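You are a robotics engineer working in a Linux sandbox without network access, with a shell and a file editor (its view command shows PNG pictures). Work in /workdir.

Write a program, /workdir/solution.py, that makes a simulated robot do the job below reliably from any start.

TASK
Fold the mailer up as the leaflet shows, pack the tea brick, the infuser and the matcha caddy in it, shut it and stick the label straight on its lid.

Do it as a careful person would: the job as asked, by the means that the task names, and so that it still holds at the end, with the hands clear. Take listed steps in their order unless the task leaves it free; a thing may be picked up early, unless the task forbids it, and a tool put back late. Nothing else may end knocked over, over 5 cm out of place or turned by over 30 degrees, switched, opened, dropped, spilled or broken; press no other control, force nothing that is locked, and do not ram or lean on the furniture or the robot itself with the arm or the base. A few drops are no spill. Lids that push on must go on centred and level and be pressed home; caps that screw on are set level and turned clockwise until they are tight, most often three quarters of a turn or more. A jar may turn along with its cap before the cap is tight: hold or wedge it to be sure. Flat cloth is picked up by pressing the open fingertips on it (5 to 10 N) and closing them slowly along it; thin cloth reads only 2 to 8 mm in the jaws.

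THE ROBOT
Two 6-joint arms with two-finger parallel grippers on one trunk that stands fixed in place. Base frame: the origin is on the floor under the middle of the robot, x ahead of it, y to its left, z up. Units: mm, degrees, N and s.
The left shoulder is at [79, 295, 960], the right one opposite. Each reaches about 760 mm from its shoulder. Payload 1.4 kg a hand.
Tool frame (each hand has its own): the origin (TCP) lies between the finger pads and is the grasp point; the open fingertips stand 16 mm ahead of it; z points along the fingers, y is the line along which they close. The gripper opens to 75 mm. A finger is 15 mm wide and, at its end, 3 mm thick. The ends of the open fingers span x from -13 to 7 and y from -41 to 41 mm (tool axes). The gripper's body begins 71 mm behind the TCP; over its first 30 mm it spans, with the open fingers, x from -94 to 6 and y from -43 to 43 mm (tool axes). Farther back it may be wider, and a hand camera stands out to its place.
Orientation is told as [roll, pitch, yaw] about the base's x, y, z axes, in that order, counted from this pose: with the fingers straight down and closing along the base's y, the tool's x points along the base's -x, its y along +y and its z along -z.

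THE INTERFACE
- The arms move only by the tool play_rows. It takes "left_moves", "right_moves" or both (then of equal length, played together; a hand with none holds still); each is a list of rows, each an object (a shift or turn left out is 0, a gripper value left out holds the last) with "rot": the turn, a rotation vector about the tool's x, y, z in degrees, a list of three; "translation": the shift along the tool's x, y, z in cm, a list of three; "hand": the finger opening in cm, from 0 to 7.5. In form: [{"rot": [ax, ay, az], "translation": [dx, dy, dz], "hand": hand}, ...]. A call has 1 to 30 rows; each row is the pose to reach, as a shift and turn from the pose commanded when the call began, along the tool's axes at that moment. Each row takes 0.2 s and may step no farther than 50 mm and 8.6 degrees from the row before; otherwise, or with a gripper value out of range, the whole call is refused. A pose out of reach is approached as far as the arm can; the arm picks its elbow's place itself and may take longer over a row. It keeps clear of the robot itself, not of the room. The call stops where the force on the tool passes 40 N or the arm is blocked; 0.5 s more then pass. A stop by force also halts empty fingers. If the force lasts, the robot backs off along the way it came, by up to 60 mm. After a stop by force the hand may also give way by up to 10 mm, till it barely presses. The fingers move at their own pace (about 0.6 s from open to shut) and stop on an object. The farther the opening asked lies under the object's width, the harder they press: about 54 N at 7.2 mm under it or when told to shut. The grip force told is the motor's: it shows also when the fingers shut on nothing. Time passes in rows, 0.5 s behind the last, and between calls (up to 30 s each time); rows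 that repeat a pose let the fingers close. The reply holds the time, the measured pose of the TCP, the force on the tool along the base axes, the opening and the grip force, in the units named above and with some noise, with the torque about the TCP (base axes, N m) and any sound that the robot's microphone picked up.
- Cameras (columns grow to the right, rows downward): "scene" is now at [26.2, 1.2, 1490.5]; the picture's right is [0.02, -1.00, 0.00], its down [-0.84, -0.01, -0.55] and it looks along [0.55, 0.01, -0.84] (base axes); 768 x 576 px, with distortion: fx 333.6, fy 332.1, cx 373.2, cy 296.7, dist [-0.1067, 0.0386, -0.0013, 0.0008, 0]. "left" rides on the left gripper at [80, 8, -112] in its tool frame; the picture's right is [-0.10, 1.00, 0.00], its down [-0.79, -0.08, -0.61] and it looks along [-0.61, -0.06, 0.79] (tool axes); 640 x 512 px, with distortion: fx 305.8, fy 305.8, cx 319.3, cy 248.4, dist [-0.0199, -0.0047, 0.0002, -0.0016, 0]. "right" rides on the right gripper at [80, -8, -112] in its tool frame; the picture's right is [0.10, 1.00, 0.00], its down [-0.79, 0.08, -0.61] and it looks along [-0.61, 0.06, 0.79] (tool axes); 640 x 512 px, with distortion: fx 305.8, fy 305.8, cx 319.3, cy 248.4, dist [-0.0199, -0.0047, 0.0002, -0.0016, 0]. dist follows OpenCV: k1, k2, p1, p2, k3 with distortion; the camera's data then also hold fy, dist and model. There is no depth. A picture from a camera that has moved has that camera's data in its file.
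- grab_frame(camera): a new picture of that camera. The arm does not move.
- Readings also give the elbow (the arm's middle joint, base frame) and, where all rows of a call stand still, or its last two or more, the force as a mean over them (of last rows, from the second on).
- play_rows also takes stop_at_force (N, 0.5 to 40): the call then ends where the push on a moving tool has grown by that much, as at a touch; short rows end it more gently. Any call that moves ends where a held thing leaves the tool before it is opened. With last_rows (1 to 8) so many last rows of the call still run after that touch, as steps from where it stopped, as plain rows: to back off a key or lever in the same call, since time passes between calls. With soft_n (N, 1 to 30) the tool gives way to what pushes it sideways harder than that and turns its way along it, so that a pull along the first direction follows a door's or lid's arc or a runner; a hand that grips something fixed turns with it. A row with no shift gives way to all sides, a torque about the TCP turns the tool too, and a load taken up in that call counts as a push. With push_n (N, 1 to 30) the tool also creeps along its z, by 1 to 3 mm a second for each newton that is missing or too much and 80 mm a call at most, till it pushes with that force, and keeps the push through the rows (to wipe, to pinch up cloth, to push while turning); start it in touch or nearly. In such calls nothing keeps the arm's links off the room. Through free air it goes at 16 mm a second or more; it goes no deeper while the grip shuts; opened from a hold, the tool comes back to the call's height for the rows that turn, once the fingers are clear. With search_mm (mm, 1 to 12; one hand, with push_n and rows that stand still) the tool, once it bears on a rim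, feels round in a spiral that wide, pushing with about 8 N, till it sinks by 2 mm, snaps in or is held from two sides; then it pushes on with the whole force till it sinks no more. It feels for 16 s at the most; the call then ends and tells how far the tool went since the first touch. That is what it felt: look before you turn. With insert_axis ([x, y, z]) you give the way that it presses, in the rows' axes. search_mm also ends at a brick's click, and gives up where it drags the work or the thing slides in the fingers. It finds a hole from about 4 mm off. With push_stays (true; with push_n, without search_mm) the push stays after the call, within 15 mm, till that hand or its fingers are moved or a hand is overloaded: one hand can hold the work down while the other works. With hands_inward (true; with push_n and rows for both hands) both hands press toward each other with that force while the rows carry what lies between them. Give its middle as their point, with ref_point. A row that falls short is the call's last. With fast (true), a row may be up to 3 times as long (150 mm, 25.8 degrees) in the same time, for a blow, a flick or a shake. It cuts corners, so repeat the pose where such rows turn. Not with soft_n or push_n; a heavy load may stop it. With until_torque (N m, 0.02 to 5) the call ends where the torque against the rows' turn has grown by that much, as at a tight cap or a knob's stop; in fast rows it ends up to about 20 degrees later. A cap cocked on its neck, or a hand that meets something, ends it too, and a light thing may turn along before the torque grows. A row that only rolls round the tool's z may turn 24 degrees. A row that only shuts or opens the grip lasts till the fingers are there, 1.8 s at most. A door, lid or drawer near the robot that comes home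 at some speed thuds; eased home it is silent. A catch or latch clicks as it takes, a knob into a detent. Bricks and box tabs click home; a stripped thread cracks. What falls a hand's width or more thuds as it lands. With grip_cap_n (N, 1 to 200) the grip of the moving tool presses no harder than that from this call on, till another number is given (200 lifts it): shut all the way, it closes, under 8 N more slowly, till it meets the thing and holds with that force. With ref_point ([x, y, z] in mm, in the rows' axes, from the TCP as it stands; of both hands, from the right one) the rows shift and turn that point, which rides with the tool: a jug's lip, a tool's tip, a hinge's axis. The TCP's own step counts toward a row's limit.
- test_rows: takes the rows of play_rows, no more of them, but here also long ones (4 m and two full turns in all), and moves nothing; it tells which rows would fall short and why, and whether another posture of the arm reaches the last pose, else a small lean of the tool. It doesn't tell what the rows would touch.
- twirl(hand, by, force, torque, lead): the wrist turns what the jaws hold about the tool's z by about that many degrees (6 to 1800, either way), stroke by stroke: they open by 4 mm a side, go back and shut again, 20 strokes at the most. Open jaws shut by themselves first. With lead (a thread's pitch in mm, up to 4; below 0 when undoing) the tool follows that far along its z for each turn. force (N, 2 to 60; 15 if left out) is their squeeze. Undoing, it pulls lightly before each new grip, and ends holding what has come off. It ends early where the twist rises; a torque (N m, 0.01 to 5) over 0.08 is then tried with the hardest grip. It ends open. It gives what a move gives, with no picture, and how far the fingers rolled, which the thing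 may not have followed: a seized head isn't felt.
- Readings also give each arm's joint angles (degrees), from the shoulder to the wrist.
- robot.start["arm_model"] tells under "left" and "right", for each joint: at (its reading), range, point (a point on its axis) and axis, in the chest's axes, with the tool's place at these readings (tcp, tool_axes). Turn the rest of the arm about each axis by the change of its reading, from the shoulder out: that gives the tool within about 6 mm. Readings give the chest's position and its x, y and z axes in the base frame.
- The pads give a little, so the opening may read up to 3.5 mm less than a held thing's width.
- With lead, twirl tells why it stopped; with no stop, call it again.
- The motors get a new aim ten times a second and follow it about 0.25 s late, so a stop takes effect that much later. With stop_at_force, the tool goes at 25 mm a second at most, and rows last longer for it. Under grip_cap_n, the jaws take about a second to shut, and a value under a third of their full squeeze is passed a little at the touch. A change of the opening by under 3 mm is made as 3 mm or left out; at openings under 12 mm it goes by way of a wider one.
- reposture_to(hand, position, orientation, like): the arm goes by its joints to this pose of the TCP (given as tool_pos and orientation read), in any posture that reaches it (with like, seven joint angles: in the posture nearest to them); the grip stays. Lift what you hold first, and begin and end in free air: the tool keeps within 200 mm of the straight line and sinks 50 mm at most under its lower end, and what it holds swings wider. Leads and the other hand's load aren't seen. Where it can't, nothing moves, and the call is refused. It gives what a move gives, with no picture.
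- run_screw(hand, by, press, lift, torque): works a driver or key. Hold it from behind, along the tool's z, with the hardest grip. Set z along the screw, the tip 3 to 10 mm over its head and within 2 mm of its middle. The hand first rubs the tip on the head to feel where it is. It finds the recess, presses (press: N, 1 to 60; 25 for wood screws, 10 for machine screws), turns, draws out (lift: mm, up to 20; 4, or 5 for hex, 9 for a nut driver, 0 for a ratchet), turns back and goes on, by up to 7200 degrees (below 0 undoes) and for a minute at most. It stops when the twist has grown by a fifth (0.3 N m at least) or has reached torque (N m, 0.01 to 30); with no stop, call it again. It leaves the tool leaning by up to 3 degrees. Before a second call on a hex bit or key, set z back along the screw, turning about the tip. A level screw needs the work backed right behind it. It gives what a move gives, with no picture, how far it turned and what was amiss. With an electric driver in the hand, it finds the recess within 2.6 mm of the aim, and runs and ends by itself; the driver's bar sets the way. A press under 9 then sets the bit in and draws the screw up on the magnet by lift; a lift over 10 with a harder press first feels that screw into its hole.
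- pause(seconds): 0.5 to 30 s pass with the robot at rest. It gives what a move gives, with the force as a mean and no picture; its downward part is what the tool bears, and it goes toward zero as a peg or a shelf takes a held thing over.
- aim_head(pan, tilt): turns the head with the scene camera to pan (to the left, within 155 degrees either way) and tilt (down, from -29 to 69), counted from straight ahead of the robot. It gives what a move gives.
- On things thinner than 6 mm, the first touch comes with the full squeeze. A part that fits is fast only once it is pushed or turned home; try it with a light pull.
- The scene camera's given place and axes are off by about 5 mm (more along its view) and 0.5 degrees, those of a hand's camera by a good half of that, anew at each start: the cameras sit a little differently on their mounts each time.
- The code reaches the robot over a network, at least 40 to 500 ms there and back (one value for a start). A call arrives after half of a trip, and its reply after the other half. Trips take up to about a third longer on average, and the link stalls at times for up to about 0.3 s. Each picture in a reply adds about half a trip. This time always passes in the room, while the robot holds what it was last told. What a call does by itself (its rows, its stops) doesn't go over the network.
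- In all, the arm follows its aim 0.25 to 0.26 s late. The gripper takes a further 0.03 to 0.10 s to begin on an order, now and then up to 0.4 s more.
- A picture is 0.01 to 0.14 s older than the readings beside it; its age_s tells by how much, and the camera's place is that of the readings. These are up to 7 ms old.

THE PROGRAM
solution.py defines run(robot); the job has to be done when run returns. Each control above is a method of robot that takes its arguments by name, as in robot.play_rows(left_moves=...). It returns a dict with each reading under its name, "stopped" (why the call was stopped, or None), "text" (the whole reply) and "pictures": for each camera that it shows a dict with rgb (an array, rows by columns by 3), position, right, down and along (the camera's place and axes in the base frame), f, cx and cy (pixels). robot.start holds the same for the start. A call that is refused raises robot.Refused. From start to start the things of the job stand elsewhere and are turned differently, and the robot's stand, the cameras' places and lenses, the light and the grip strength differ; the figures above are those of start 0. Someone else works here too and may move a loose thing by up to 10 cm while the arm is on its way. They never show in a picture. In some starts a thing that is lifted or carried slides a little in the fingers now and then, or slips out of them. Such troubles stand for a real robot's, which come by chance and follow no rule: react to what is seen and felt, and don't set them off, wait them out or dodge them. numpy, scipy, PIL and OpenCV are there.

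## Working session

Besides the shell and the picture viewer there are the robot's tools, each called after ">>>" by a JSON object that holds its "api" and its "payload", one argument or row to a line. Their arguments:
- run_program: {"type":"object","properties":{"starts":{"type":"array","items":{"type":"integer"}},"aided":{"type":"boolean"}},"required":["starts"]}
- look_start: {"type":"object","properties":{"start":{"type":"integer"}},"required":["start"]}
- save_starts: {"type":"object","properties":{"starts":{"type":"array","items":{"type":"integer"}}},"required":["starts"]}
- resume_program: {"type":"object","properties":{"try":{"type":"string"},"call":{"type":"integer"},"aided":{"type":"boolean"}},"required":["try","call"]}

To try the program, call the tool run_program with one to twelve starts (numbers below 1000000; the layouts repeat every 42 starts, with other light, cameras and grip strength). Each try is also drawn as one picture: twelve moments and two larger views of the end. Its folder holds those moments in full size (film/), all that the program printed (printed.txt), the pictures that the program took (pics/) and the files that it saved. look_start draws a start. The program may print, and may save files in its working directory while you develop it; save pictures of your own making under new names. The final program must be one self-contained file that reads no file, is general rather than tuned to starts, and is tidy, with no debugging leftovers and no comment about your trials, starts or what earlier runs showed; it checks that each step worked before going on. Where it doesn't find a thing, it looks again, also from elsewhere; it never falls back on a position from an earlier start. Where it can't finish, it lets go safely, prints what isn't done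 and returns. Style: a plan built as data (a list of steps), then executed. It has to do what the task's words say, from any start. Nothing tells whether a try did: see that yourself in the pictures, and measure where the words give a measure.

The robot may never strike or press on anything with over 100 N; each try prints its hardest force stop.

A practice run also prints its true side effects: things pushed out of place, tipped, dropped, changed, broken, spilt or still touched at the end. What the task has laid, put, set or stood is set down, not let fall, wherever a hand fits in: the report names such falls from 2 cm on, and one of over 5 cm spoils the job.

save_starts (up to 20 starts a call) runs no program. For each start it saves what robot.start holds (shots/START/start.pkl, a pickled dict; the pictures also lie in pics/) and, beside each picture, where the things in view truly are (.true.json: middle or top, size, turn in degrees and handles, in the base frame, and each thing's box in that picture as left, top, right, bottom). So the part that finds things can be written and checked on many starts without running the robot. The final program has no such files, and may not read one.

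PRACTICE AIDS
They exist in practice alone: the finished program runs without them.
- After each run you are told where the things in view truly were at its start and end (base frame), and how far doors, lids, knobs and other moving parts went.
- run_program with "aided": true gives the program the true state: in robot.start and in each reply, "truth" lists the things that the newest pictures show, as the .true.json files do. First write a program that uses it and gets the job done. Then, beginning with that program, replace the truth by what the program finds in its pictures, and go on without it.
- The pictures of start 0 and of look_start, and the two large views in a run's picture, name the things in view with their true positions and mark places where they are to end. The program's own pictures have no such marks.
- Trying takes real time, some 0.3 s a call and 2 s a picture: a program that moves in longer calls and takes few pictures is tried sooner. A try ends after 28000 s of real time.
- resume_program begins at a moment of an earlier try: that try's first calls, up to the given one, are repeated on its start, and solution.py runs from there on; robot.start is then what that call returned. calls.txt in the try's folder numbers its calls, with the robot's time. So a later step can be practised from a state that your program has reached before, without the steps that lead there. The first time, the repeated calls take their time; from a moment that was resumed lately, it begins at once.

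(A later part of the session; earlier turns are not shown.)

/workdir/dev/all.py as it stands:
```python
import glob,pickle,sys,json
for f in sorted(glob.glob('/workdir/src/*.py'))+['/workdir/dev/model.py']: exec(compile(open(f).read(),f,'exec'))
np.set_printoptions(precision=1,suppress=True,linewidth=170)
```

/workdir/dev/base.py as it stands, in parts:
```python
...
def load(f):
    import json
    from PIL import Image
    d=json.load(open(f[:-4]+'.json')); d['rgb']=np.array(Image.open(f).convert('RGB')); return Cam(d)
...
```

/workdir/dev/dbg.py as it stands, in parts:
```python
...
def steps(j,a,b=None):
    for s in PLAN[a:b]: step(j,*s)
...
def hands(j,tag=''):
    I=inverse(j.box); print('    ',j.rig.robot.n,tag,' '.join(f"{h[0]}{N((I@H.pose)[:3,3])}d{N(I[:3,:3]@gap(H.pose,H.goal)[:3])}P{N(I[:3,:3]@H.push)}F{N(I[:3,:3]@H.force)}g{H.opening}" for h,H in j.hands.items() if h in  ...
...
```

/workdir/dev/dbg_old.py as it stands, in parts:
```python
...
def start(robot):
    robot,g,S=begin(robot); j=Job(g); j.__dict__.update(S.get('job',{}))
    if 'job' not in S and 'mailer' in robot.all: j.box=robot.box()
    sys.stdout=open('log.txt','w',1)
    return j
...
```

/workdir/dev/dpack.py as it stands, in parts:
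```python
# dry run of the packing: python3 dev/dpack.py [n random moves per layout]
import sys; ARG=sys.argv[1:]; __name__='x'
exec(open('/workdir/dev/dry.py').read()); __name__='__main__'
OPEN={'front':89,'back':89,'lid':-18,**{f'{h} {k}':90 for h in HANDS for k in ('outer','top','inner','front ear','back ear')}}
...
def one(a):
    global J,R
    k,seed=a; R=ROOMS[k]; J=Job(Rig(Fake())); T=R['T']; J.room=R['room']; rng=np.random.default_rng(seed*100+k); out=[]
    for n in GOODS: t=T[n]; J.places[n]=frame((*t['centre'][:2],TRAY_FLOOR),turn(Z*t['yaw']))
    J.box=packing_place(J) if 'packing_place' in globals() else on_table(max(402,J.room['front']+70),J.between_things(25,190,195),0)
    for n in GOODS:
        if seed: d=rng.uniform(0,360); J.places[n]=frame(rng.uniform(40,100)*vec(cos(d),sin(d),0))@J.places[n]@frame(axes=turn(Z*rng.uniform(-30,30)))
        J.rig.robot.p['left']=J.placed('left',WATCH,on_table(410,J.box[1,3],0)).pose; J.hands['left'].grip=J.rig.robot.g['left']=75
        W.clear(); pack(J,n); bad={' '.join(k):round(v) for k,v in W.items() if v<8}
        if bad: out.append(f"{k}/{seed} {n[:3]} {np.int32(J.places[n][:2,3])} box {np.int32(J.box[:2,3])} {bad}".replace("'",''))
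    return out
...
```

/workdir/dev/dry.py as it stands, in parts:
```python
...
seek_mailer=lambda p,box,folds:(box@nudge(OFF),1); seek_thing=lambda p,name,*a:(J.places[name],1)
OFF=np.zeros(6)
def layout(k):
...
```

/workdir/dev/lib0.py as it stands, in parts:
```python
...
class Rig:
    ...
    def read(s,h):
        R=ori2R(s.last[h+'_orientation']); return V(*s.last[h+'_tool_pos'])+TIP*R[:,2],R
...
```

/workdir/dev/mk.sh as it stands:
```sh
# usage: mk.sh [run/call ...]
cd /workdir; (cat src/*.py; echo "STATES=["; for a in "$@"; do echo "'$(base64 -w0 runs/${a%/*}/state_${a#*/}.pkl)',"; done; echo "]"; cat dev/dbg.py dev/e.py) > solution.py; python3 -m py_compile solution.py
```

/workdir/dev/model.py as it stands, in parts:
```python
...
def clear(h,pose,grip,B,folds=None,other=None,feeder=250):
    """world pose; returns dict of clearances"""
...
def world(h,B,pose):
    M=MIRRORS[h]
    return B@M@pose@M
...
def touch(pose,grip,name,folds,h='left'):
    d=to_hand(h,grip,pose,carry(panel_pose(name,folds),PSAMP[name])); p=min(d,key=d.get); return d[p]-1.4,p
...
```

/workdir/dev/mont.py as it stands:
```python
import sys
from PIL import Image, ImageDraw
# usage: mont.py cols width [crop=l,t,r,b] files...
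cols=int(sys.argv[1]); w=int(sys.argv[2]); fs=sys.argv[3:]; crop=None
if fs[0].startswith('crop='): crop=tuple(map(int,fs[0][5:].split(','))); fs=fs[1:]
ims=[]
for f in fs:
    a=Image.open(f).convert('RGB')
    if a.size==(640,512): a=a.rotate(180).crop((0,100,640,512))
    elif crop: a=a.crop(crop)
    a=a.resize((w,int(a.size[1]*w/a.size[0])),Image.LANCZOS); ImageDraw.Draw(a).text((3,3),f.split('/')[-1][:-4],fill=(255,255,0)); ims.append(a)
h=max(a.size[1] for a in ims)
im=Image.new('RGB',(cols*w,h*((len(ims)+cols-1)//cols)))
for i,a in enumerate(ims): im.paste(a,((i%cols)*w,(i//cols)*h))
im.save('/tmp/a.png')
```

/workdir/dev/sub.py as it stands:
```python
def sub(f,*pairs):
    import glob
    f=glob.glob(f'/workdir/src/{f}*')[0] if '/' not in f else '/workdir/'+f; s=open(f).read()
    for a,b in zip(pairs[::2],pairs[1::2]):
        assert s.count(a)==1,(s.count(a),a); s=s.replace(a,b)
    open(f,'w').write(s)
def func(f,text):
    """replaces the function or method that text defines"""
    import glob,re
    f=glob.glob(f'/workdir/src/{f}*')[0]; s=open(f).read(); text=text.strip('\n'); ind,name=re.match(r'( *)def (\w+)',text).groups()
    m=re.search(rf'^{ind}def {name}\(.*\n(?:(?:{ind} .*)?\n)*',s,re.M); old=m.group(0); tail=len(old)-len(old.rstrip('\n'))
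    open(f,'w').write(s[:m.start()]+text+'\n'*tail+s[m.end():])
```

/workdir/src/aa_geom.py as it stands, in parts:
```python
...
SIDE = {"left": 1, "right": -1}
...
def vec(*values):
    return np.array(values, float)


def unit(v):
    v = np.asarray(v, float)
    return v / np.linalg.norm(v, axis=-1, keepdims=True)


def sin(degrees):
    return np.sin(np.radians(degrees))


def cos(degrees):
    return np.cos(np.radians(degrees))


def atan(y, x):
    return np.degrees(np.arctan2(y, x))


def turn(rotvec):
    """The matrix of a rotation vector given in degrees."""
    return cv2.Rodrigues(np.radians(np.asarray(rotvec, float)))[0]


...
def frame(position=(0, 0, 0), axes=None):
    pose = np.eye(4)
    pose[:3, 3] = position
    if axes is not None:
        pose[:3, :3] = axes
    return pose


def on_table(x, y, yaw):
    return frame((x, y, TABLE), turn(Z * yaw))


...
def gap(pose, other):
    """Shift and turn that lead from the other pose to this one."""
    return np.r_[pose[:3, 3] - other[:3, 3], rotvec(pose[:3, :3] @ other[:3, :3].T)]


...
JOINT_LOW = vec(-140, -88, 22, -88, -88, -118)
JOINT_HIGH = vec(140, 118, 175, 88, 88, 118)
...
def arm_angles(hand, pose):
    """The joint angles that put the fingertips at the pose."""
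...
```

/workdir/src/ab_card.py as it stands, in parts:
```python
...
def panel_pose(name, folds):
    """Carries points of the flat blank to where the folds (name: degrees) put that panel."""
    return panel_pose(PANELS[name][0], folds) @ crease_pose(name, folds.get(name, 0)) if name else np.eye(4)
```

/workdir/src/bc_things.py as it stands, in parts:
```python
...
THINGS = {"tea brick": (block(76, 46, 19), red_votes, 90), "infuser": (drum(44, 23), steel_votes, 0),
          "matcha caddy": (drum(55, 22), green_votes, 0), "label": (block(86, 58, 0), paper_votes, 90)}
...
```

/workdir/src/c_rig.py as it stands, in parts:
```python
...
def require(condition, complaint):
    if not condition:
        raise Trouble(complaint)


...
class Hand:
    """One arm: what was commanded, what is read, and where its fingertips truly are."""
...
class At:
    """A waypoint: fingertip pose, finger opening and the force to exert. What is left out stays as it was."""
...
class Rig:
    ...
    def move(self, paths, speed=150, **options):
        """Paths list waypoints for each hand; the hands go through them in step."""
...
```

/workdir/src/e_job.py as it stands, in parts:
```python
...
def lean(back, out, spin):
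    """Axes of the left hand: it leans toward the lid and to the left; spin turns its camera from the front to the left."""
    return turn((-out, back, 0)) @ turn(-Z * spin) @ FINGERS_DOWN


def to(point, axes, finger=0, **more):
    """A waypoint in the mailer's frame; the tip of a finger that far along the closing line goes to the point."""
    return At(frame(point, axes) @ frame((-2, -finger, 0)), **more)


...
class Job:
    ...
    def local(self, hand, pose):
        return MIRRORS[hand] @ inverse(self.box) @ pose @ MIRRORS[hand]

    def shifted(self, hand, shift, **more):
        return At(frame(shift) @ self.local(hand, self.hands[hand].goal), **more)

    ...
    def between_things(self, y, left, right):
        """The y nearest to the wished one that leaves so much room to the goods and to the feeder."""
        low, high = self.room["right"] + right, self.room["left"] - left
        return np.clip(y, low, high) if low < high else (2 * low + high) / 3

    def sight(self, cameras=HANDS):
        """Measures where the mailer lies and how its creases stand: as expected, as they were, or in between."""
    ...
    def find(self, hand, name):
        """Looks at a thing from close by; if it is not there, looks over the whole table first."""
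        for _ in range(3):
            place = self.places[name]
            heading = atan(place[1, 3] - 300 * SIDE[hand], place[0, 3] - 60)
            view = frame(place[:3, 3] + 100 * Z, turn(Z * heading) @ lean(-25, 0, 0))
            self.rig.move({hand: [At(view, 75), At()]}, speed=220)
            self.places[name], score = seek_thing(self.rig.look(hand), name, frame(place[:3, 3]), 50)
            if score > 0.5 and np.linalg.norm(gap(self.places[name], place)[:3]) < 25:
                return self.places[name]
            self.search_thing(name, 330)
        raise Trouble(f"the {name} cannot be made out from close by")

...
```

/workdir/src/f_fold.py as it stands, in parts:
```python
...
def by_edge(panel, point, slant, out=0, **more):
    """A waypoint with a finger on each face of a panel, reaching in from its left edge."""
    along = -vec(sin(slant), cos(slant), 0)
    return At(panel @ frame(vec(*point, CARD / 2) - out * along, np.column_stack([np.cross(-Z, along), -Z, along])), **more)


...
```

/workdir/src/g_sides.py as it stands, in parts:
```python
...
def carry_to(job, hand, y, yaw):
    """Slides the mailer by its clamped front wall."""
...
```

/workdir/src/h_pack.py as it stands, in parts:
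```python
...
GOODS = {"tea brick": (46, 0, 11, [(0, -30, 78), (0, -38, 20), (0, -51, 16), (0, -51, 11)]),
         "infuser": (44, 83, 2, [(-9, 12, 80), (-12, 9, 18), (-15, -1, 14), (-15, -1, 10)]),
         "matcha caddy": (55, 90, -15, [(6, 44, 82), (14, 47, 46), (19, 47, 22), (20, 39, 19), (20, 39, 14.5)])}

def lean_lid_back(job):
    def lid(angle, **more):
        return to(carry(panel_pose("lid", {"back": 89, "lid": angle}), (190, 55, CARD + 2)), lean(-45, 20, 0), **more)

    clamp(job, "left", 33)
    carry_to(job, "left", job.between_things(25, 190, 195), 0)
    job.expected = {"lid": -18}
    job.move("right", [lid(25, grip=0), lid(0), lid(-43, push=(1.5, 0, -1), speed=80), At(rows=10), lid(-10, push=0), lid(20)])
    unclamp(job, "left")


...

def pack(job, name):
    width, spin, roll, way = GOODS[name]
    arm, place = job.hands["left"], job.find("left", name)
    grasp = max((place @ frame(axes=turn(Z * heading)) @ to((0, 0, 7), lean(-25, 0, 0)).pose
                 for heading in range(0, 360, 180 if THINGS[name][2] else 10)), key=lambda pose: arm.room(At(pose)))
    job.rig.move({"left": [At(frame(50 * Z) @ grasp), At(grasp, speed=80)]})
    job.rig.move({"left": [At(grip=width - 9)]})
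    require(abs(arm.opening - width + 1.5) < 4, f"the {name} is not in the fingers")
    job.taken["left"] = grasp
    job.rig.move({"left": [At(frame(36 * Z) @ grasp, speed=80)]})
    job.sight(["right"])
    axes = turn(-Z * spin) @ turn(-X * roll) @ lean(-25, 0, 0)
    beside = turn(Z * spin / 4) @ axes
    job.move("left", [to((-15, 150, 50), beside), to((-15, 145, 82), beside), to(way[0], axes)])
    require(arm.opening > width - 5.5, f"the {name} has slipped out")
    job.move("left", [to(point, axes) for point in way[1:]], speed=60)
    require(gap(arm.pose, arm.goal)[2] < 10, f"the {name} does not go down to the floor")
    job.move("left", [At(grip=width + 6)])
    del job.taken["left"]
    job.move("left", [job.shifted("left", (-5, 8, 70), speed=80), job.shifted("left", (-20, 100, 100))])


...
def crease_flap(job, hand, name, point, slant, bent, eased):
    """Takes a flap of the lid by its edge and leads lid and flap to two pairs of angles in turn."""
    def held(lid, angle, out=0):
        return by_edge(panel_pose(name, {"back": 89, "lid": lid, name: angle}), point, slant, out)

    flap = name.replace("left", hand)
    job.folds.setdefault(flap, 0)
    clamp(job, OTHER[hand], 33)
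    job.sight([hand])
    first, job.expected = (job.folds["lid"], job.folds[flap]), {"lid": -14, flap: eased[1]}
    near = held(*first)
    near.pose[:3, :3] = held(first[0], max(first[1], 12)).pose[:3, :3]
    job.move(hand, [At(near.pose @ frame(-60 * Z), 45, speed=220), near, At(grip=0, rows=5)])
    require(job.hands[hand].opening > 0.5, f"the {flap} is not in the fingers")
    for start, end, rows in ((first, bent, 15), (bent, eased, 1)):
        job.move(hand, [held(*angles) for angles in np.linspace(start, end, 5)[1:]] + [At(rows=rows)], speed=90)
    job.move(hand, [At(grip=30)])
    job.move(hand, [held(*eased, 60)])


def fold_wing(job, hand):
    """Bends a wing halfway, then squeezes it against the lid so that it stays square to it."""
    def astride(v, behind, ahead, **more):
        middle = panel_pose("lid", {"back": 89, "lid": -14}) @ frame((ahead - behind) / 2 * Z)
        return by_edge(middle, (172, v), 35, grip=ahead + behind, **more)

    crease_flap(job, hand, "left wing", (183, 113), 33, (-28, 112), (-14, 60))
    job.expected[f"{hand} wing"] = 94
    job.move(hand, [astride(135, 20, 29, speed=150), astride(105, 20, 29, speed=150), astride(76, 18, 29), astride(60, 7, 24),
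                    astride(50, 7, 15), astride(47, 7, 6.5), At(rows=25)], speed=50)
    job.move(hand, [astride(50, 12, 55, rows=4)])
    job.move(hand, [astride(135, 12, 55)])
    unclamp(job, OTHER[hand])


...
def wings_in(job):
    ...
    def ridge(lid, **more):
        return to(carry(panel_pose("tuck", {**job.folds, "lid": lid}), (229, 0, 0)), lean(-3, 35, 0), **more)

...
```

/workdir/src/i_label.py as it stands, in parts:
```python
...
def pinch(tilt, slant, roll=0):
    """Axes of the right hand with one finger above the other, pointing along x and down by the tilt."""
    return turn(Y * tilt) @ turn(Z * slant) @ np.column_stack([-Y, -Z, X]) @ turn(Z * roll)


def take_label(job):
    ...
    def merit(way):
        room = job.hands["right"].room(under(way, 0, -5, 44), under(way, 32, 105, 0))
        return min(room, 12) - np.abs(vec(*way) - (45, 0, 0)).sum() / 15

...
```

```bash
cd /workdir && cat > dev/t51.py <<'E'
exec(open('/workdir/dev/data.py').read())
def room(p,B,h='left'):
    q=arm_angles(h,world(h,B,p)); m=np.minimum(q-JOINT_LOW,JOINT_HIGH-q); return m.min(),m.argmin()+1
BX=[(402,-35),(402,60),(425,-35),(440,0),(440,60),(450,25)]
def show(tag,poses,h='left'):
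    print(tag,*[f'{r:4.0f}/{j}' for r,j in (min(room(p,on_table(*b,0),h) for p in poses) for b in BX)])
print(BX)
for slant in (40,45,49):
  for least in (12,18,24):
   for o in (60,48):
    held=lambda l,a,o=0: by_edge(panel_pose('tuck',{'back':89,'lid':l,'tuck':a}),(245,42),slant,o).pose
    near=held(-14,0); near[:3,:3]=held(-14,least)[:3,:3]
    show(f'tuck {slant} {least} {o} touch {touch(near,45,"tuck",{"back":89,"lid":-14})[0]:.0f} {touch(near@frame(-o*Z),0,"tuck",{"back":89,"lid":-14})[0]:.0f}',[near,near@frame(-o*Z)]+[held(*x) for x in np.linspace((-14,0),(-45,110),5)[1:]]+[held(-5,58,60)])
for slant in (33,28,38):
 for lid in (-28,-22,-16):
  for a in (112,104):
    held=lambda l,a,o=0: by_edge(panel_pose('left wing',{'back':89,'lid':l,'left wing':a}),(183,113),slant,o).pose
    B=on_table(402,25,0); o=clear('left',B@held(lid,a),0,B,None,(world('right',B,to((-55.5,35,33),lean(0,30,90)).pose),0))
    show(f'wing {slant} {lid} {a} arm {o["arm"]:.0f} plate {o["plate"]:.0f}',[held(*x) for x in np.linspace((-16,0),(lid,a),5)[1:]],'right')
E
python3 dev/t51.py
```

```text
[(402, -35), (402, 60), (425, -35), (440, 0), (440, 60), (450, 25)]
tuck 40 12 60 touch 15 27   23/4    9/4   15/4    4/4   -6/4  -15/3
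tuck 40 12 48 touch 15 15   26/4   12/4   19/4    9/4   -0/4   -9/3
tuck 40 18 60 touch 14 27   31/3   20/4   29/4   21/4   12/4   15/4
tuck 40 18 48 touch 14 15   31/3   23/4   31/4   24/4   16/4   18/4
tuck 40 24 60 touch 12 28   31/3   26/3   36/3   33/4   25/4   28/4
tuck 40 24 48 touch 12 16   31/3   26/3   36/3   36/4   28/4   31/4
tuck 45 12 60 touch 16 28   16/4    6/4    6/4  -17/3  -15/4  -29/3
tuck 45 12 48 touch 16 16   19/4   10/4   10/4  -11/3   -8/4  -22/3
tuck 45 18 60 touch 14 28   28/4   18/4   23/4   16/4   10/4   10/4
tuck 45 18 48 touch 14 16   31/4   21/4   25/4   19/4   13/4   14/4
tuck 45 24 60 touch 12 28   32/3   26/3   35/4   29/4   23/4   25/4
tuck 45 24 48 touch 12 16   32/3   26/3   37/3   32/4   26/4   28/4
tuck 49 12 60 touch 16 28   10/4    4/4  -18/3  -30/3  -24/3  -40/3
tuck 49 12 48 touch 16 16   13/4    7/4  -13/3  -24/3  -17/3  -34/3
tuck 49 18 60 touch 14 29   24/4   16/4   18/4   11/4    7/4    5/4
tuck 49 18 48 touch 14 17   26/4   19/4   20/4   14/4   11/4    9/4
tuck 49 24 60 touch 12 29   34/3   26/3   31/4   26/4   21/4   22/4
tuck 49 24 48 touch 12 17   34/3   26/3   32/3   28/4   24/4   25/4
wing 33 -28 112 arm 20 plate 171   34/4   14/4   32/4   23/4  -23/3   10/3
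wing 33 -28 104 arm 31 plate 168   41/5   28/4   41/5   35/4   20/3   28/4
wing 33 -22 112 arm 13 plate 150   42/5   25/4   42/5   35/4   20/4   28/4
wing 33 -22 104 arm 24 plate 146   41/5   38/4   41/5   42/5   35/4   41/4
wing 33 -16 112 arm 7 plate 128   43/5   35/4   42/5   44/5   32/4   40/4
wing 33 -16 104 arm 25 plate 124   41/5   47/5   41/5   43/5   46/4   44/5
wing 28 -28 112 arm 13 plate 159   39/5   21/4   39/5   31/4    6/3   23/4
wing 28 -28 104 arm 25 plate 156   37/5   35/4   37/5   39/5   31/4   37/4
wing 28 -22 112 arm 7 plate 137   39/5   31/4   39/5   41/5   28/4   36/4
wing 28 -22 104 arm 24 plate 134   37/5   44/5   37/5   39/5   43/4   41/5
wing 28 -16 112 arm 2 plate 118   39/5   40/4   39/5   41/5   39/4   43/5
wing 28 -16 104 arm 21 plate 113   37/5   45/5   37/5   39/5   44/5   41/5
wing 38 -28 112 arm 20 plate 182   28/4    4/4   25/4   14/4  -43/3  -21/3
wing 38 -28 104 arm 36 plate 179   36/4   21/4   34/4   26/4   -9/3   17/3
wing 38 -22 112 arm 15 plate 162   37/4   19/4   36/4   28/4    5/3   20/4
wing 38 -22 104 arm 32 plate 159   45/5   32/4   44/4   38/4   27/4   33/4
wing 38 -16 112 arm 14 plate 141   46/5   30/4   46/4   39/4   26/4   33/4
wing 38 -16 104 arm 22 plate 137   45/5   41/4   45/5   46/5   39/4   44/4
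```

```bash
cd /workdir && python3 - <<'E'
exec(open('dev/sub.py').read())
sub('h_','max(first[1], 12)','max(first[1], 18)','lean(-3, 35, 0)','lean(-7, 35, 0)',
'33, (-28, 112), (-14, 60))','33, (np.interp(job.box[0, 3], (410, 440), (-28, -24)), 112), (-14, 60))',
'''    carry_to(job, "left", job.between_things(25, 190, 195), 0)
''','''    carry_to(job, "left", packing_line(job), 0)
''','''def lean_lid_back(job):''','''def packing_line(job):
    """The mailer's y for packing: the hand's camera needs room between the brick and the lid."""
    x, y, _ = job.places["tea brick"][:3, 3]
    return job.between_things(np.clip(y - 300, -35, 25) if x > 400 else 25, 190, 195)


def lean_lid_back(job):''','''def pack(job, name):''','''def choose_grasp(job, name):
    """The usual grasp, or the one least tilted from it that is in reach and keeps the camera off the lid; and that tilt."""
    def grasp(heading, back, roll):
        axes = turn(Z * heading) @ turn(X * roll) @ lean(back - 25, 0, 0)
        return job.places[name] @ to((0, 0, 7 + abs(roll) / 6), axes).pose, np.hypot(back, roll)

    def merit(choice):
        pose, tilt = choice
        room = arm.room(At(pose), At(frame(45 * Z) @ pose))
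        u, v, _ = job.local("left", pose @ arm.mount)[:3, 3]
        return 3 * min(room, 6) + room / 20 + min(max(15 - u, v - 160), 0) - tilt

    arm, headings = job.hands["left"], range(0, 360, 180 if THINGS[name][2] else 10)
    rolls = range(-12, 13, 3) if THINGS[name][2] else (0,)
    return max(itertools.starmap(grasp, itertools.product(headings, range(-18, 16, 3), rolls)), key=merit)


def pack(job, name):''')
func('h_','''
def pack(job, name):
    width, spin, roll, way = GOODS[name]
    job.find("left", name)
    arm, (grasp, tilt) = job.hands["left"], choose_grasp(job, name)
    job.rig.move({"left": [At(frame(45 * Z) @ grasp, width + 18), At(grasp, speed=80)]})
    job.rig.move({"left": [At(grip=width - 9)]})
    require(abs(arm.opening - width + 1) < 4.5, f"the {name} is not in the fingers")
    job.taken["left"] = grasp
    job.rig.move({"left": [At(frame(36 * Z) @ grasp, speed=80)]})
    job.sight(["right"])
    axes, way = turn(-Z * spin) @ turn(-X * roll) @ lean(-25, 0, 0), way + tilt / 3.5 * Z
    beside, aside = turn(Z * spin / 4) @ axes, max(job.local("left", grasp)[1, 3], 260)
    job.move("left", [to((0, aside, 50), beside), to((-15, 150, 50), beside), to((-15, 145, 82), beside), to(way[0], axes)])
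    require(arm.opening > width - 5.5, f"the {name} has slipped out")
    job.move("left", [to(point, axes) for point in way[1:]], speed=60)
    require(gap(arm.pose, arm.goal)[2] < 10, f"the {name} does not go down to the floor")
    job.move("left", [At(grip=width + 6)])
    del job.taken["left"]
    job.move("left", [job.shifted("left", (-5, 8, 70), speed=80), job.shifted("left", (-20, 100, 100))])
''')
sub('e_','''            place = self.places[name]
            heading = atan(place[1, 3] - 300 * SIDE[hand], place[0, 3] - 60)
            view = frame(place[:3, 3] + 100 * Z, turn(Z * heading) @ lean(-25, 0, 0))
''','''            place = self.places[name][:3, 3]
            out = place * (1, 1, 0) - (60, 300 * SIDE[hand], 0)
            too_far = max(np.linalg.norm(out) - 540, 0)
            view = frame(place - too_far * unit(out) + 100 * Z, turn(Z * atan(out[1], out[0])) @ lean(-25, 0, 0))
''','name, frame(place[:3, 3]), 50)','name, frame(place), 50)','np.linalg.norm(gap(self.places[name], place)[:3]) < 25','np.linalg.norm(self.places[name][:3, 3] - place) < 25')
sub('dev/dpack.py',"J.box=packing_place(J) if 'packing_place' in globals() else on_table(max(402,J.room['front']+70),J.between_things(25,190,195),0)","J.box=on_table(max(402,J.room['front']+70),packing_line(J),0)",
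"        if bad: out","        tl=choose_grasp(J,n)[1]\n        if tl and not seed: bad['tilt']=round(tl)\n        if bad and (not seed or min(bad.values())<3): out")
sub('dev/dry.py',"OFF=np.zeros(6)","OFF=np.zeros(6); _hi=Hand.__init__\ndef hi(s,n,r): _hi(s,n,r); s.mount=frame((80,8*SIDE[n],-128))\nHand.__init__=hi")
E
time python3 dev/dpack.py
```

```text
22/0 tea [613 381] box [428  28] {tilt: 9}
22/0 mat [694 382] box [428  28] {tilt: 12}
25/0 inf [626 477] box [402  43] {tilt: 3}
3 of 96
real	0m53.858s
user	1m42.319s
sys	0m0.450s
```

```bash
cd /workdir && for n in tea infuser matcha; do grep -h -A1 "pack $n" runs/10[46]_start*/log.txt | grep seek | sed 's/.* d(/(/; s/ at.*//' | tr '\n' ' '; echo; done; time python3 dev/dpack.py 2 | cut -c1-200
```

```text
(-1,0,0) (0,0,1) (1,-1,0) (2,0,-1) (-1,2,-2) (-2,0,2) (0,0,0) (-4,0,1) (0,0,0) (-1,0,-1) (2,-1,1) (2,-1,1) (-2,0,0) (0,2,2) (0,1,0) (0,-1,0) (-2,1,1) (-1,0,-1) (1,0,-1) (0,-1,0) (-1,0,-1) (1,0,0) 
(-1,0,0) (-2,-1,0) (-3,0,0) (-4,2,0) (-6,0,0) (-3,0,0) (-8,6,0) (-3,2,0) (-4,2,0) (0,-1,0) (-2,2,0) (-3,2,0) (-2,1,0) (0,0,0) (-3,-2,0) (-4,3,0) (-2,0,0) (-1,0,0) (-4,0,0) (-5,5,0) (-3,1,0) 
(-1,-1,0) (0,0,0) (0,-2,0) (1,0,0) (1,-1,0) (-1,-1,0) (-14,-2,0) (-1,0,0) (-4,0,0) (-1,1,0) (-5,1,0) (1,0,0) (-7,0,0) (-2,1,0) (-3,0,0) (-5,-2,0) (-4,0,0) (-5,0,0) (0,-1,0) (3,-1,0) (2,0,0) (1,0,0) (-1,-1,0) (2,-1,0) (-1,-1,0) 

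0 of 192
real	1m14.815s
user	2m25.516s
sys	0m0.340s
```

```bash
cd /workdir && python3 - <<'E'
exec(open('dev/sub.py').read())
sub('h_','return job.places[name] @ to((0, 0, 7 + abs(roll) / 6), axes).pose, np.hypot(back, roll)','return job.places[name] @ to((0, 0, 7 + abs(roll) / 6), axes).pose, 75 - abs(roll), np.hypot(back, roll)',
'pose, tilt = choice','pose, _, tilt = choice','arm, (grasp, tilt) =','arm, (grasp, opening, tilt) =','grasp, width + 18)','grasp, opening)',
'"""The usual grasp, or the one least tilted from it that is in reach and keeps the camera off the lid; and that tilt."""','"""Pose, opening and tilt of the least tilted grasp that is in reach and keeps the hand\'s camera off the lid."""')
E
cat dev/t42.py; python3 dev/t42.py | cut -c1-150; cat runs/107_start27/printed.txt; ls runs/107_start27/pics | grep png | tail -22 | tr '\n' ' '
```

```text
exec(open('/workdir/dev/data.py').read())
ROOMS=pickle.load(open('/workdir/dev/rooms.pkl','rb'))
for k,R in ROOMS.items():
    T=R['T']; t=T.get('label'); f=T['label feeder']
    yaw=f['yaw']+90; c=vec(*f['centre'][:2])-40*vec(cos(yaw),sin(yaw))
    label=frame((*c,815),turn(Z*yaw))
    def under(way,x,z,o): return label@frame((x-43,0,z),pinch(*way))@frame((2,-o/2,13))
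    def rm(way):
        q=np.array([arm_angles('right',under(way,0,-5,44)),arm_angles('right',under(way,32,105,0))]); m=np.minimum(q-JOINT_LOW,JOINT_HIGH-q); return m.min(),np.unravel_index(m.argmin(),m.shape)
    def merit(way): return min(rm(way)[0],12)-np.abs(vec(*way)-(45,0,0)).sum()/15
    way=max(itertools.product((40,45,50,55,60),(-15,-10,-5,0,5,10),(0,10,20,30)),key=merit)
    r=R['room']; m=T['mailer']
    print(k,c.round(),yaw,way,round(rm(way)[0]),[int(x) for x in rm(way)[1]],'| room',*[round(float(r[x])) for x in r],'| mailer',m['centre'][:2],m['yaw']+90, '| leaflet',T.get('mailer leaflet',{}).get('centre',[])[:2],T.get('mailer leaflet',{}).get('yaw'))
0 [ 472. -301.] -39.0 (45, 0, 0) 50 [0, 4] | room 330 771 348 -242 | mailer [475.0, 54.0] -7.0 | leaflet [] None
1 [ 458. -340.] -2.0 (45, 0, 0) 23 [0, 2] | room 258 695 338 -279 | mailer [392.0, -33.0] 1.0 | leaflet [] None
2 [ 522. -369.] -8.0 (45, 0, 0) 33 [1, 5] | room 310 787 281 -307 | mailer [456.0, -72.0] -17.0 | leaflet [] None
3 [ 299. -394.] 6.0 (60, 5, 20) 13 [0, 5] | room 194 659 267 -324 | mailer [284.0, -55.0] 19.0 | leaflet [] None
4 [ 450. -350.] 32.0 (45, -10, 20) 13 [0, 5] | room 322 779 316 -247 | mailer [442.0, -27.0] -5.0 | leaflet [] None
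5 [ 368. -266.] -36.0 (45, 0, 0) 34 [0, 2] | room 194 699 354 -207 | mailer [302.0, 72.0] -30.0 | leaflet [] None
6 [ 355. -217.] -5.0 (45, 0, 0) 15 [0, 2] | room 226 835 439 -155 | mailer [332.0, 151.0] -6.0 | leaflet [] None
7 [ 519. -245.] -25.0 (45, 0, 0) 56 [0, 4] | room 318 767 416 -183 | mailer [458.0, 55.0] -21.0 | leaflet [] None
8 [ 458. -222.] 16.0 (45, 0, 0) 24 [0, 2] | room 274 743 429 -137 | mailer [405.0, 65.0] 15.0 | leaflet [] None
9 [ 418. -314.] -27.0 (45, 0, 0) 28 [0, 2] | room 266 759 334 -252 | mailer [401.0, 38.0] 3.0 | leaflet [] None
10 [ 398. -332.] 25.0 (45, 0, 20) 15 [0, 5] | room 266 735 296 -236 | mailer [396.0, -19.0] -14.0 | leaflet [] None
11 [ 473. -270.] 1.0 (45, 0, 0) 28 [0, 2] | room 314 803 387 -208 | mailer [457.0, 84.0] -11.0 | leaflet [] None
14 [ 356. -416.] -4.0 (55, 0, 0) 13 [0, 2] | room 226 679 228 -355 | mailer [350.0, -131.0] 1.0 | leaflet [] None
15 [ 408. -243.] -20.0 (45, 0, 0) 31 [0, 2] | room 270 735 353 -180 | mailer [384.0, 51.0] -3.0 | leaflet [] None
12 [ 388. -300.] 4.0 (50, -5, 0) 13 [0, 2] | room 222 651 385 -225 | mailer [367.0, 49.0] 28.0 | leaflet [] None
13 [ 423. -314.] 18.0 (45, -5, 0) 13 [0, 2] | room 226 691 360 -229 | mailer [327.0, 62.0] -13.0 | leaflet [] None
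16 [ 402. -376.] 27.0 (45, 0, 30) 12 [0, 5] | room 218 663 301 -272 | mailer [342.0, 9.0] -18.0 | leaflet [] None
17 [ 407. -411.] 8.0 (45, 0, 10) 13 [0, 5] | room 218 631 287 -341 | mailer [326.0, -70.0] 7.0 | leaflet [] None
18 [ 359. -304.] 2.0 (60, 0, 0) 16 [0, 2] | room 190 599 351 -236 | mailer [313.0, 32.0] 8.0 | leaflet [] None
19 [ 376. -376.] -27.0 (45, 0, 0) 14 [0, 2] | room 186 615 275 -308 | mailer [311.0, -13.0] -4.0 | leaflet [] None
20 [ 362. -258.] -24.0 (45, 0, 0) 24 [0, 2] | room 210 647 369 -195 | mailer [333.0, 105.0] 23.0 | leaflet [] None
21 [ 302. -378.] -25.0 (60, -5, 0) 13 [0, 2] | room 186 651 274 -315 | mailer [296.0, -5.0] 24.0 | leaflet [] None
22 [ 536. -228.] -19.0 (45, 0, 0) 59 [0, 4] | room 358 799 366 -166 | mailer [474.0, 64.0] -7.0 | leaflet [] None
23 [ 351. -348.] -3.0 (60, 0, 0) 14 [0, 2] | room 222 707 276 -286 | mailer [347.0, -49.0] -18.0 | leaflet [] None
24 [ 391. -308.] -27.0 (45, 0, 0) 23 [0, 2] | room 218 675 324 -245 | mailer [354.0, -21.0] 11.0 | leaflet [] None
25 [ 508. -213.] 3.0 (45, 0, 0) 40 [0, 2] | room 314 723 460 -151 | mailer [438.0, 117.0] -9.0 | leaflet [] None
26 [ 482. -355.] -22.0 (45, 0, 0) 36 [0, 2] | room 314 747 264 -292 | mailer [471.0, -66.0] 15.0 | leaflet [] None
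27 [ 306. -391.] 0.0 (60, 5, 20) 13 [0, 2] | room 186 615 318 -331 | mailer [306.0, -12.0] 6.0 | leaflet [] None
28 [ 347. -362.] -8.0 (60, 0, 0) 14 [0, 2] | room 210 659 326 -300 | mailer [348.0, -34.0] -3.0 | leaflet [] None
29 [ 534. -299.] -17.0 (45, 0, 0) 50 [0, 2] | room 370 803 338 -230 | mailer [475.0, 47.0] -16.0 | leaflet [] None
30 [ 471. -388.] -4.0 (45, 0, 0) 25 [0, 5] | room 270 723 297 -333 | mailer [420.0, -76.0] -8.0 | leaflet [] None
31 [ 354. -326.] 2.0 (60, 0, 0) 14 [0, 2] | room 222 667 328 -263 | mailer [322.0, 12.0] -20.0 | leaflet [] None
Trouble trying to stick the label on: the label has stayed on its feeder
The mailer is packed, shut and labelled.
336_left.png 337_right.png 348_scene.png 349_left.png 350_right.png 355_scene.png 356_left.png 357_right.png 359_right.png 366_right.png 376_scene.png 377_left.png 378_right.png 379_scene.png 381_right.png 388_right.png 389_scene.png 390_left.png 409_scene.png 410_left.png 411_right.png 412_scene.png 
```

```bash
cd /workdir; P=runs/107_start27/pics; Q=runs/107_start21/pics; R=runs/107_start23/pics; python3 dev/mont.py 3 500 crop=300,200,720,440 $P/359_right.png $P/366_right.png $P/381_right.png $P/388_right.png $P/389_scene.png $P/412_scene.png $(ls $Q/*right.png | tail -2 | head -1) $(ls $R/*right.png | tail -2 | head -1) $(ls runs/107_start30/pics/*right.png | tail -2 | head -1)
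```

```text
(no output)
```

View /tmp/a.png

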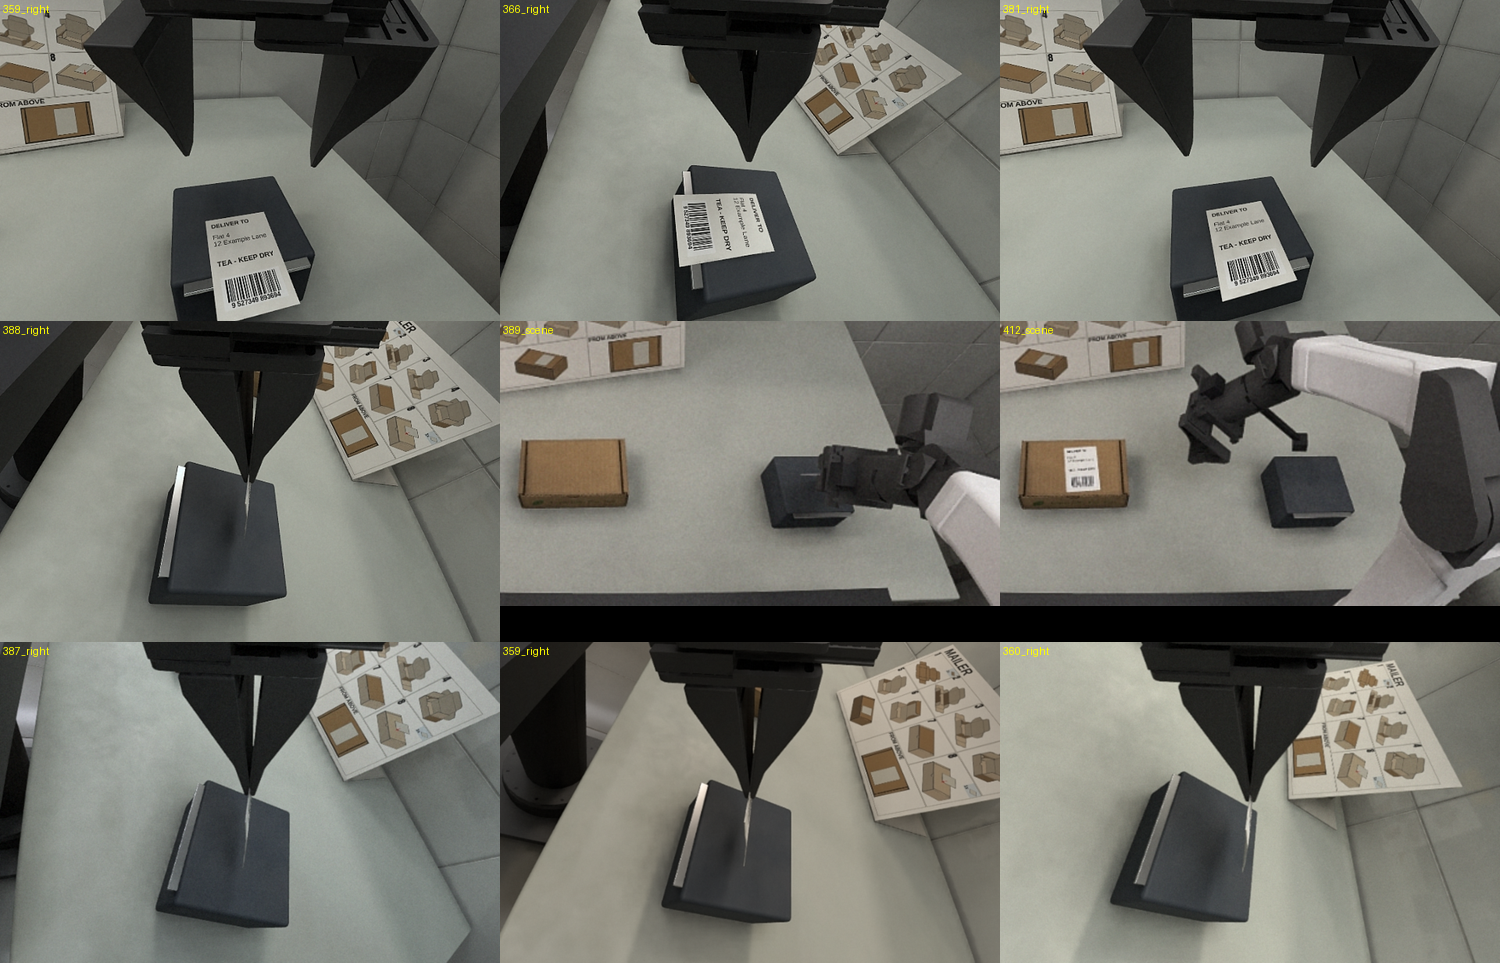

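```bash
cd /workdir && for d in runs/09[5-9]_start* runs/10[0-6]_start*; do k=${d##*start}; l=$(grep "seek label" $d/log.txt 2>/dev/null | tail -1 | grep ",56,\|,55,\|,57,"); [ -n "$l" ] && echo "$((k%42)) ${d#runs/} $(grep -c stick_label $d/log.txt) $l"; done | sort -n | cut -c1-90
```

```text
0 106_start42 1   346 seek label 0.91 d(0,-1,0) at(-1,-19,56,-1,2)
1 104_start43 1   342 seek label 0.97 d(-2,0,-1) at(0,-22,56,0,2)
2 104_start44 1   344 seek label 0.91 d(0,-2,0) at(2,-20,56,0,2)
3 106_start87 1   354 seek label 0.93 d(-1,-1,0) at(-1,-21,56,-2,2)
4 104_start46 1   350 seek label 0.93 d(-1,-1,-1) at(-4,-24,56,-1,3)
5 106_start47 1   334 seek label 0.90 d(-1,-2,1) at(-5,-20,56,1,3)
6 104_start48 1   350 seek label 0.91 d(-1,-1,1) at(0,-19,56,0,2)
7 104_start49 1   375 seek label 0.92 d(0,-1,0) at(0,-20,56,0,2)
8 103_start8 1   398 seek label 0.92 d(-1,-1,0) at(-1,-21,56,0,2)
8 106_start50 1   360 seek label 0.90 d(-1,0,1) at(-2,-22,56,1,2)
9 106_start51 1   333 seek label 0.94 d(-1,-2,1) at(0,-19,56,0,2)
10 096_start10 1   347 seek label 0.83 d(-2,-3,-1) at(8,-18,56,1,2)
10 106_start52 1   352 seek label 0.96 d(-1,-1,0) at(2,-25,56,0,2)
11 103_start11 1   365 seek label 0.95 d(1,0,0) at(0,-18,56,0,2)
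12 099_start12 1   372 seek label 0.88 d(-1,-1,1) at(4,-24,56,-1,2)
12 106_start54 1   332 seek label 0.93 d(-1,-3,0) at(1,-20,56,-1,2)
13 104_start55 1   345 seek label 0.90 d(0,-2,0) at(2,-21,56,1,2)
14 106_start56 1   357 seek label 0.76 d(-4,0,-1) at(2,-23,56,0,2)
15 099_start15 1   346 seek label 0.87 d(-1,-1,1) at(4,-18,56,0,2)
15 106_start57 1   331 seek label 0.93 d(-1,-2,0) at(-1,-19,56,0,2)
16 103_start16 1   359 seek label 0.95 d(1,2,0) at(2,-25,57,-2,2)
17 104_start59 1   341 seek label 0.90 d(-3,-1,0) at(-1,-24,57,0,2)
18 106_start102 1   341 seek label 0.91 d(-2,-1,0) at(-1,-21,56,0,2)
18 106_start18 1   341 seek label 0.93 d(-2,-1,1) at(-3,-21,57,0,3)
19 104_start61 1   339 seek label 0.92 d(-4,0,0) at(0,-19,56,0,2)
19 106_start103 1   351 seek label 0.91 d(-1,-1,0) at(1,-19,56,0,2)
```

```bash
cd /workdir && cat > dev/t52.py <<'E'
exec(open('/workdir/dev/data.py').read())
ROOMS=pickle.load(open('/workdir/dev/rooms.pkl','rb'))
for k in (3,27,21,16,18,31):
    T=ROOMS[k]['T']; f=T['label feeder']
    yaw=f['yaw']+90; c=vec(*f['centre'][:2])-40*vec(cos(yaw),sin(yaw)); label=frame((*c,815),turn(Z*yaw))
    def under(way,x,z,o): return label@frame((x-43,0,z),pinch(*way))@frame((2,-o/2,13))
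    def rm(way):
        w=32/cos(way[0])/cos(way[2]); q=np.array([arm_angles('right',under(way,*a)) for a in ((-22,45,w),(-15,15,w),(-5,-5,w),(2,20,0),(32,105,0))]); m=np.minimum(q-JOINT_LOW,JOINT_HIGH-q); return round(m[:,2].min()),round(m[:,5].min())
    print(k,c.round(),yaw,*[f'{w}{rm(w)}'.replace(' ','') for w in ((60,0,0),(60,-5,0),(60,-10,0),(60,0,10),(60,5,10),(60,5,20),(55,0,10),(55,0,0),(50,0,0),(50,0,20),(50,10,20))])
E
python3 dev/t52.py; python3 -c "
import pickle
S=pickle.load(open('/workdir/shots/0/start.pkl','rb'))
m=S['arm_model']['right']
print([j['range'] for j in m['joints']] if 'joints' in m else m.keys())"
```

```text
3 [ 299. -394.] 6.0 (60,0,0)(7,-5) (60,-5,0)(5,1) (60,-10,0)(3,7) (60,0,10)(9,5) (60,5,10)(12,-1) (60,5,20)(13,9) (55,0,10)(5,3) (55,0,0)(4,-7) (50,0,0)(-1,-11) (50,0,20)(3,9) (50,10,20)(10,-5)
27 [ 306. -391.] 0.0 (60,0,0)(7,9) (60,-5,0)(5,15) (60,-10,0)(4,20) (60,0,10)(8,18) (60,5,10)(10,12) (60,5,20)(12,21) (55,0,10)(4,16) (55,0,0)(3,7) (50,0,0)(-2,6) (50,0,20)(1,24) (50,10,20)(7,10)
21 [ 302. -378.] -25.0 (60,0,0)(10,50) (60,-5,0)(12,54) (60,-10,0)(15,59) (60,0,10)(11,59) (60,5,10)(10,55) (60,5,20)(11,62) (55,0,10)(7,60) (55,0,0)(6,51) (50,0,0)(2,51) (50,0,20)(3,69) (50,10,20)(0,59)
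16 [ 402. -376.] 27.0 (60,0,0)(29,-19) (60,-5,0)(25,-15) (60,-10,0)(21,-11) (60,0,10)(30,-8) (60,5,10)(34,-13) (60,5,20)(36,-2) (55,0,10)(27,-10) (55,0,0)(25,-21) (50,0,0)(22,-22) (50,0,20)(25,-1) (50,10,20)(34,-12)
18 [ 359. -304.] 2.0 (60,0,0)(14,35) (60,-5,0)(15,38) (60,-10,0)(16,42) (60,0,10)(16,43) (60,5,10)(15,40) (60,5,20)(17,48) (55,0,10)(11,44) (55,0,0)(9,35) (50,0,0)(4,35) (50,0,20)(8,52) (50,10,20)(7,44)
31 [ 354. -326.] 2.0 (60,0,0)(13,29) (60,-5,0)(13,33) (60,-10,0)(14,37) (60,0,10)(14,38) (60,5,10)(14,34) (60,5,20)(16,42) (55,0,10)(9,38) (55,0,0)(8,29) (50,0,0)(3,29) (50,0,20)(6,46) (50,10,20)(7,37)
dict_keys(['at', 'range', 'point', 'axis', 'slides', 'tcp', 'tool_axes'])
```

```bash
cd /workdir && python3 - <<'E'
exec(open('dev/sub.py').read())
sub('i_','min(room, 12)','min(room, 8)')
E
python3 dev/dry.py 14 21 | grep -v -E "strain|stretch"; cat > dev/e.py <<'E'
PEEK=[('tuck_in',('scene','right')),('take_label',('right',))]
def go(j): steps(j,0)
E
sh dev/mk.sh; cat dev/q dev/tk
```

```text
14 fold_wing 39s
15 fold_wing 37s
16 fold_tuck 22s
17 wings_in 25s
18 tuck_in 22s
19 press_lid 10s
20 stick_label 59s
     take_label:29 r plate 20@3 23@21 28@27 
     take_label:30 r plate 29@3 
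     take_label:32 r plate 22@3 24@21 
     take_label:34 r plate 27@3 29@21 
#!/bin/sh
# only repeats and troubles
cd /workdir; n=${1:-$(ls runs | tail -1 | cut -d_ -f1)}; for d in runs/${n}_*; do printf "== %s " $d; awk '/^\[/{k=$3" "$4" "$5; if(k==last||$3=="END")printf "%s%s ", $1, $3; last=k; at=$1$3} /^(Trouble|STOP|Traceback|[A-Za-z]*Error)/{print ""; sub(/Trouble trying to [^:]*:/,"!"); print "  " at, substr($0,1,90)}' $d/log.txt; echo; done
#!/bin/sh
# tk run n : tuck_in peeks
sed -n '/\] t=.* tuck_in/,$p' /workdir/runs/$1/log.txt | head -$2 | sed -e 's/g[0-9.]* r(\([-0-9]*\),[^ ]*/ r\1/' -e 's/ lw=9[0-9] rw=9[0-9]//' -e 's/^ *//' -e 's/tuck_in l/l/;s/braced l/b/' | cut -c1-110
```

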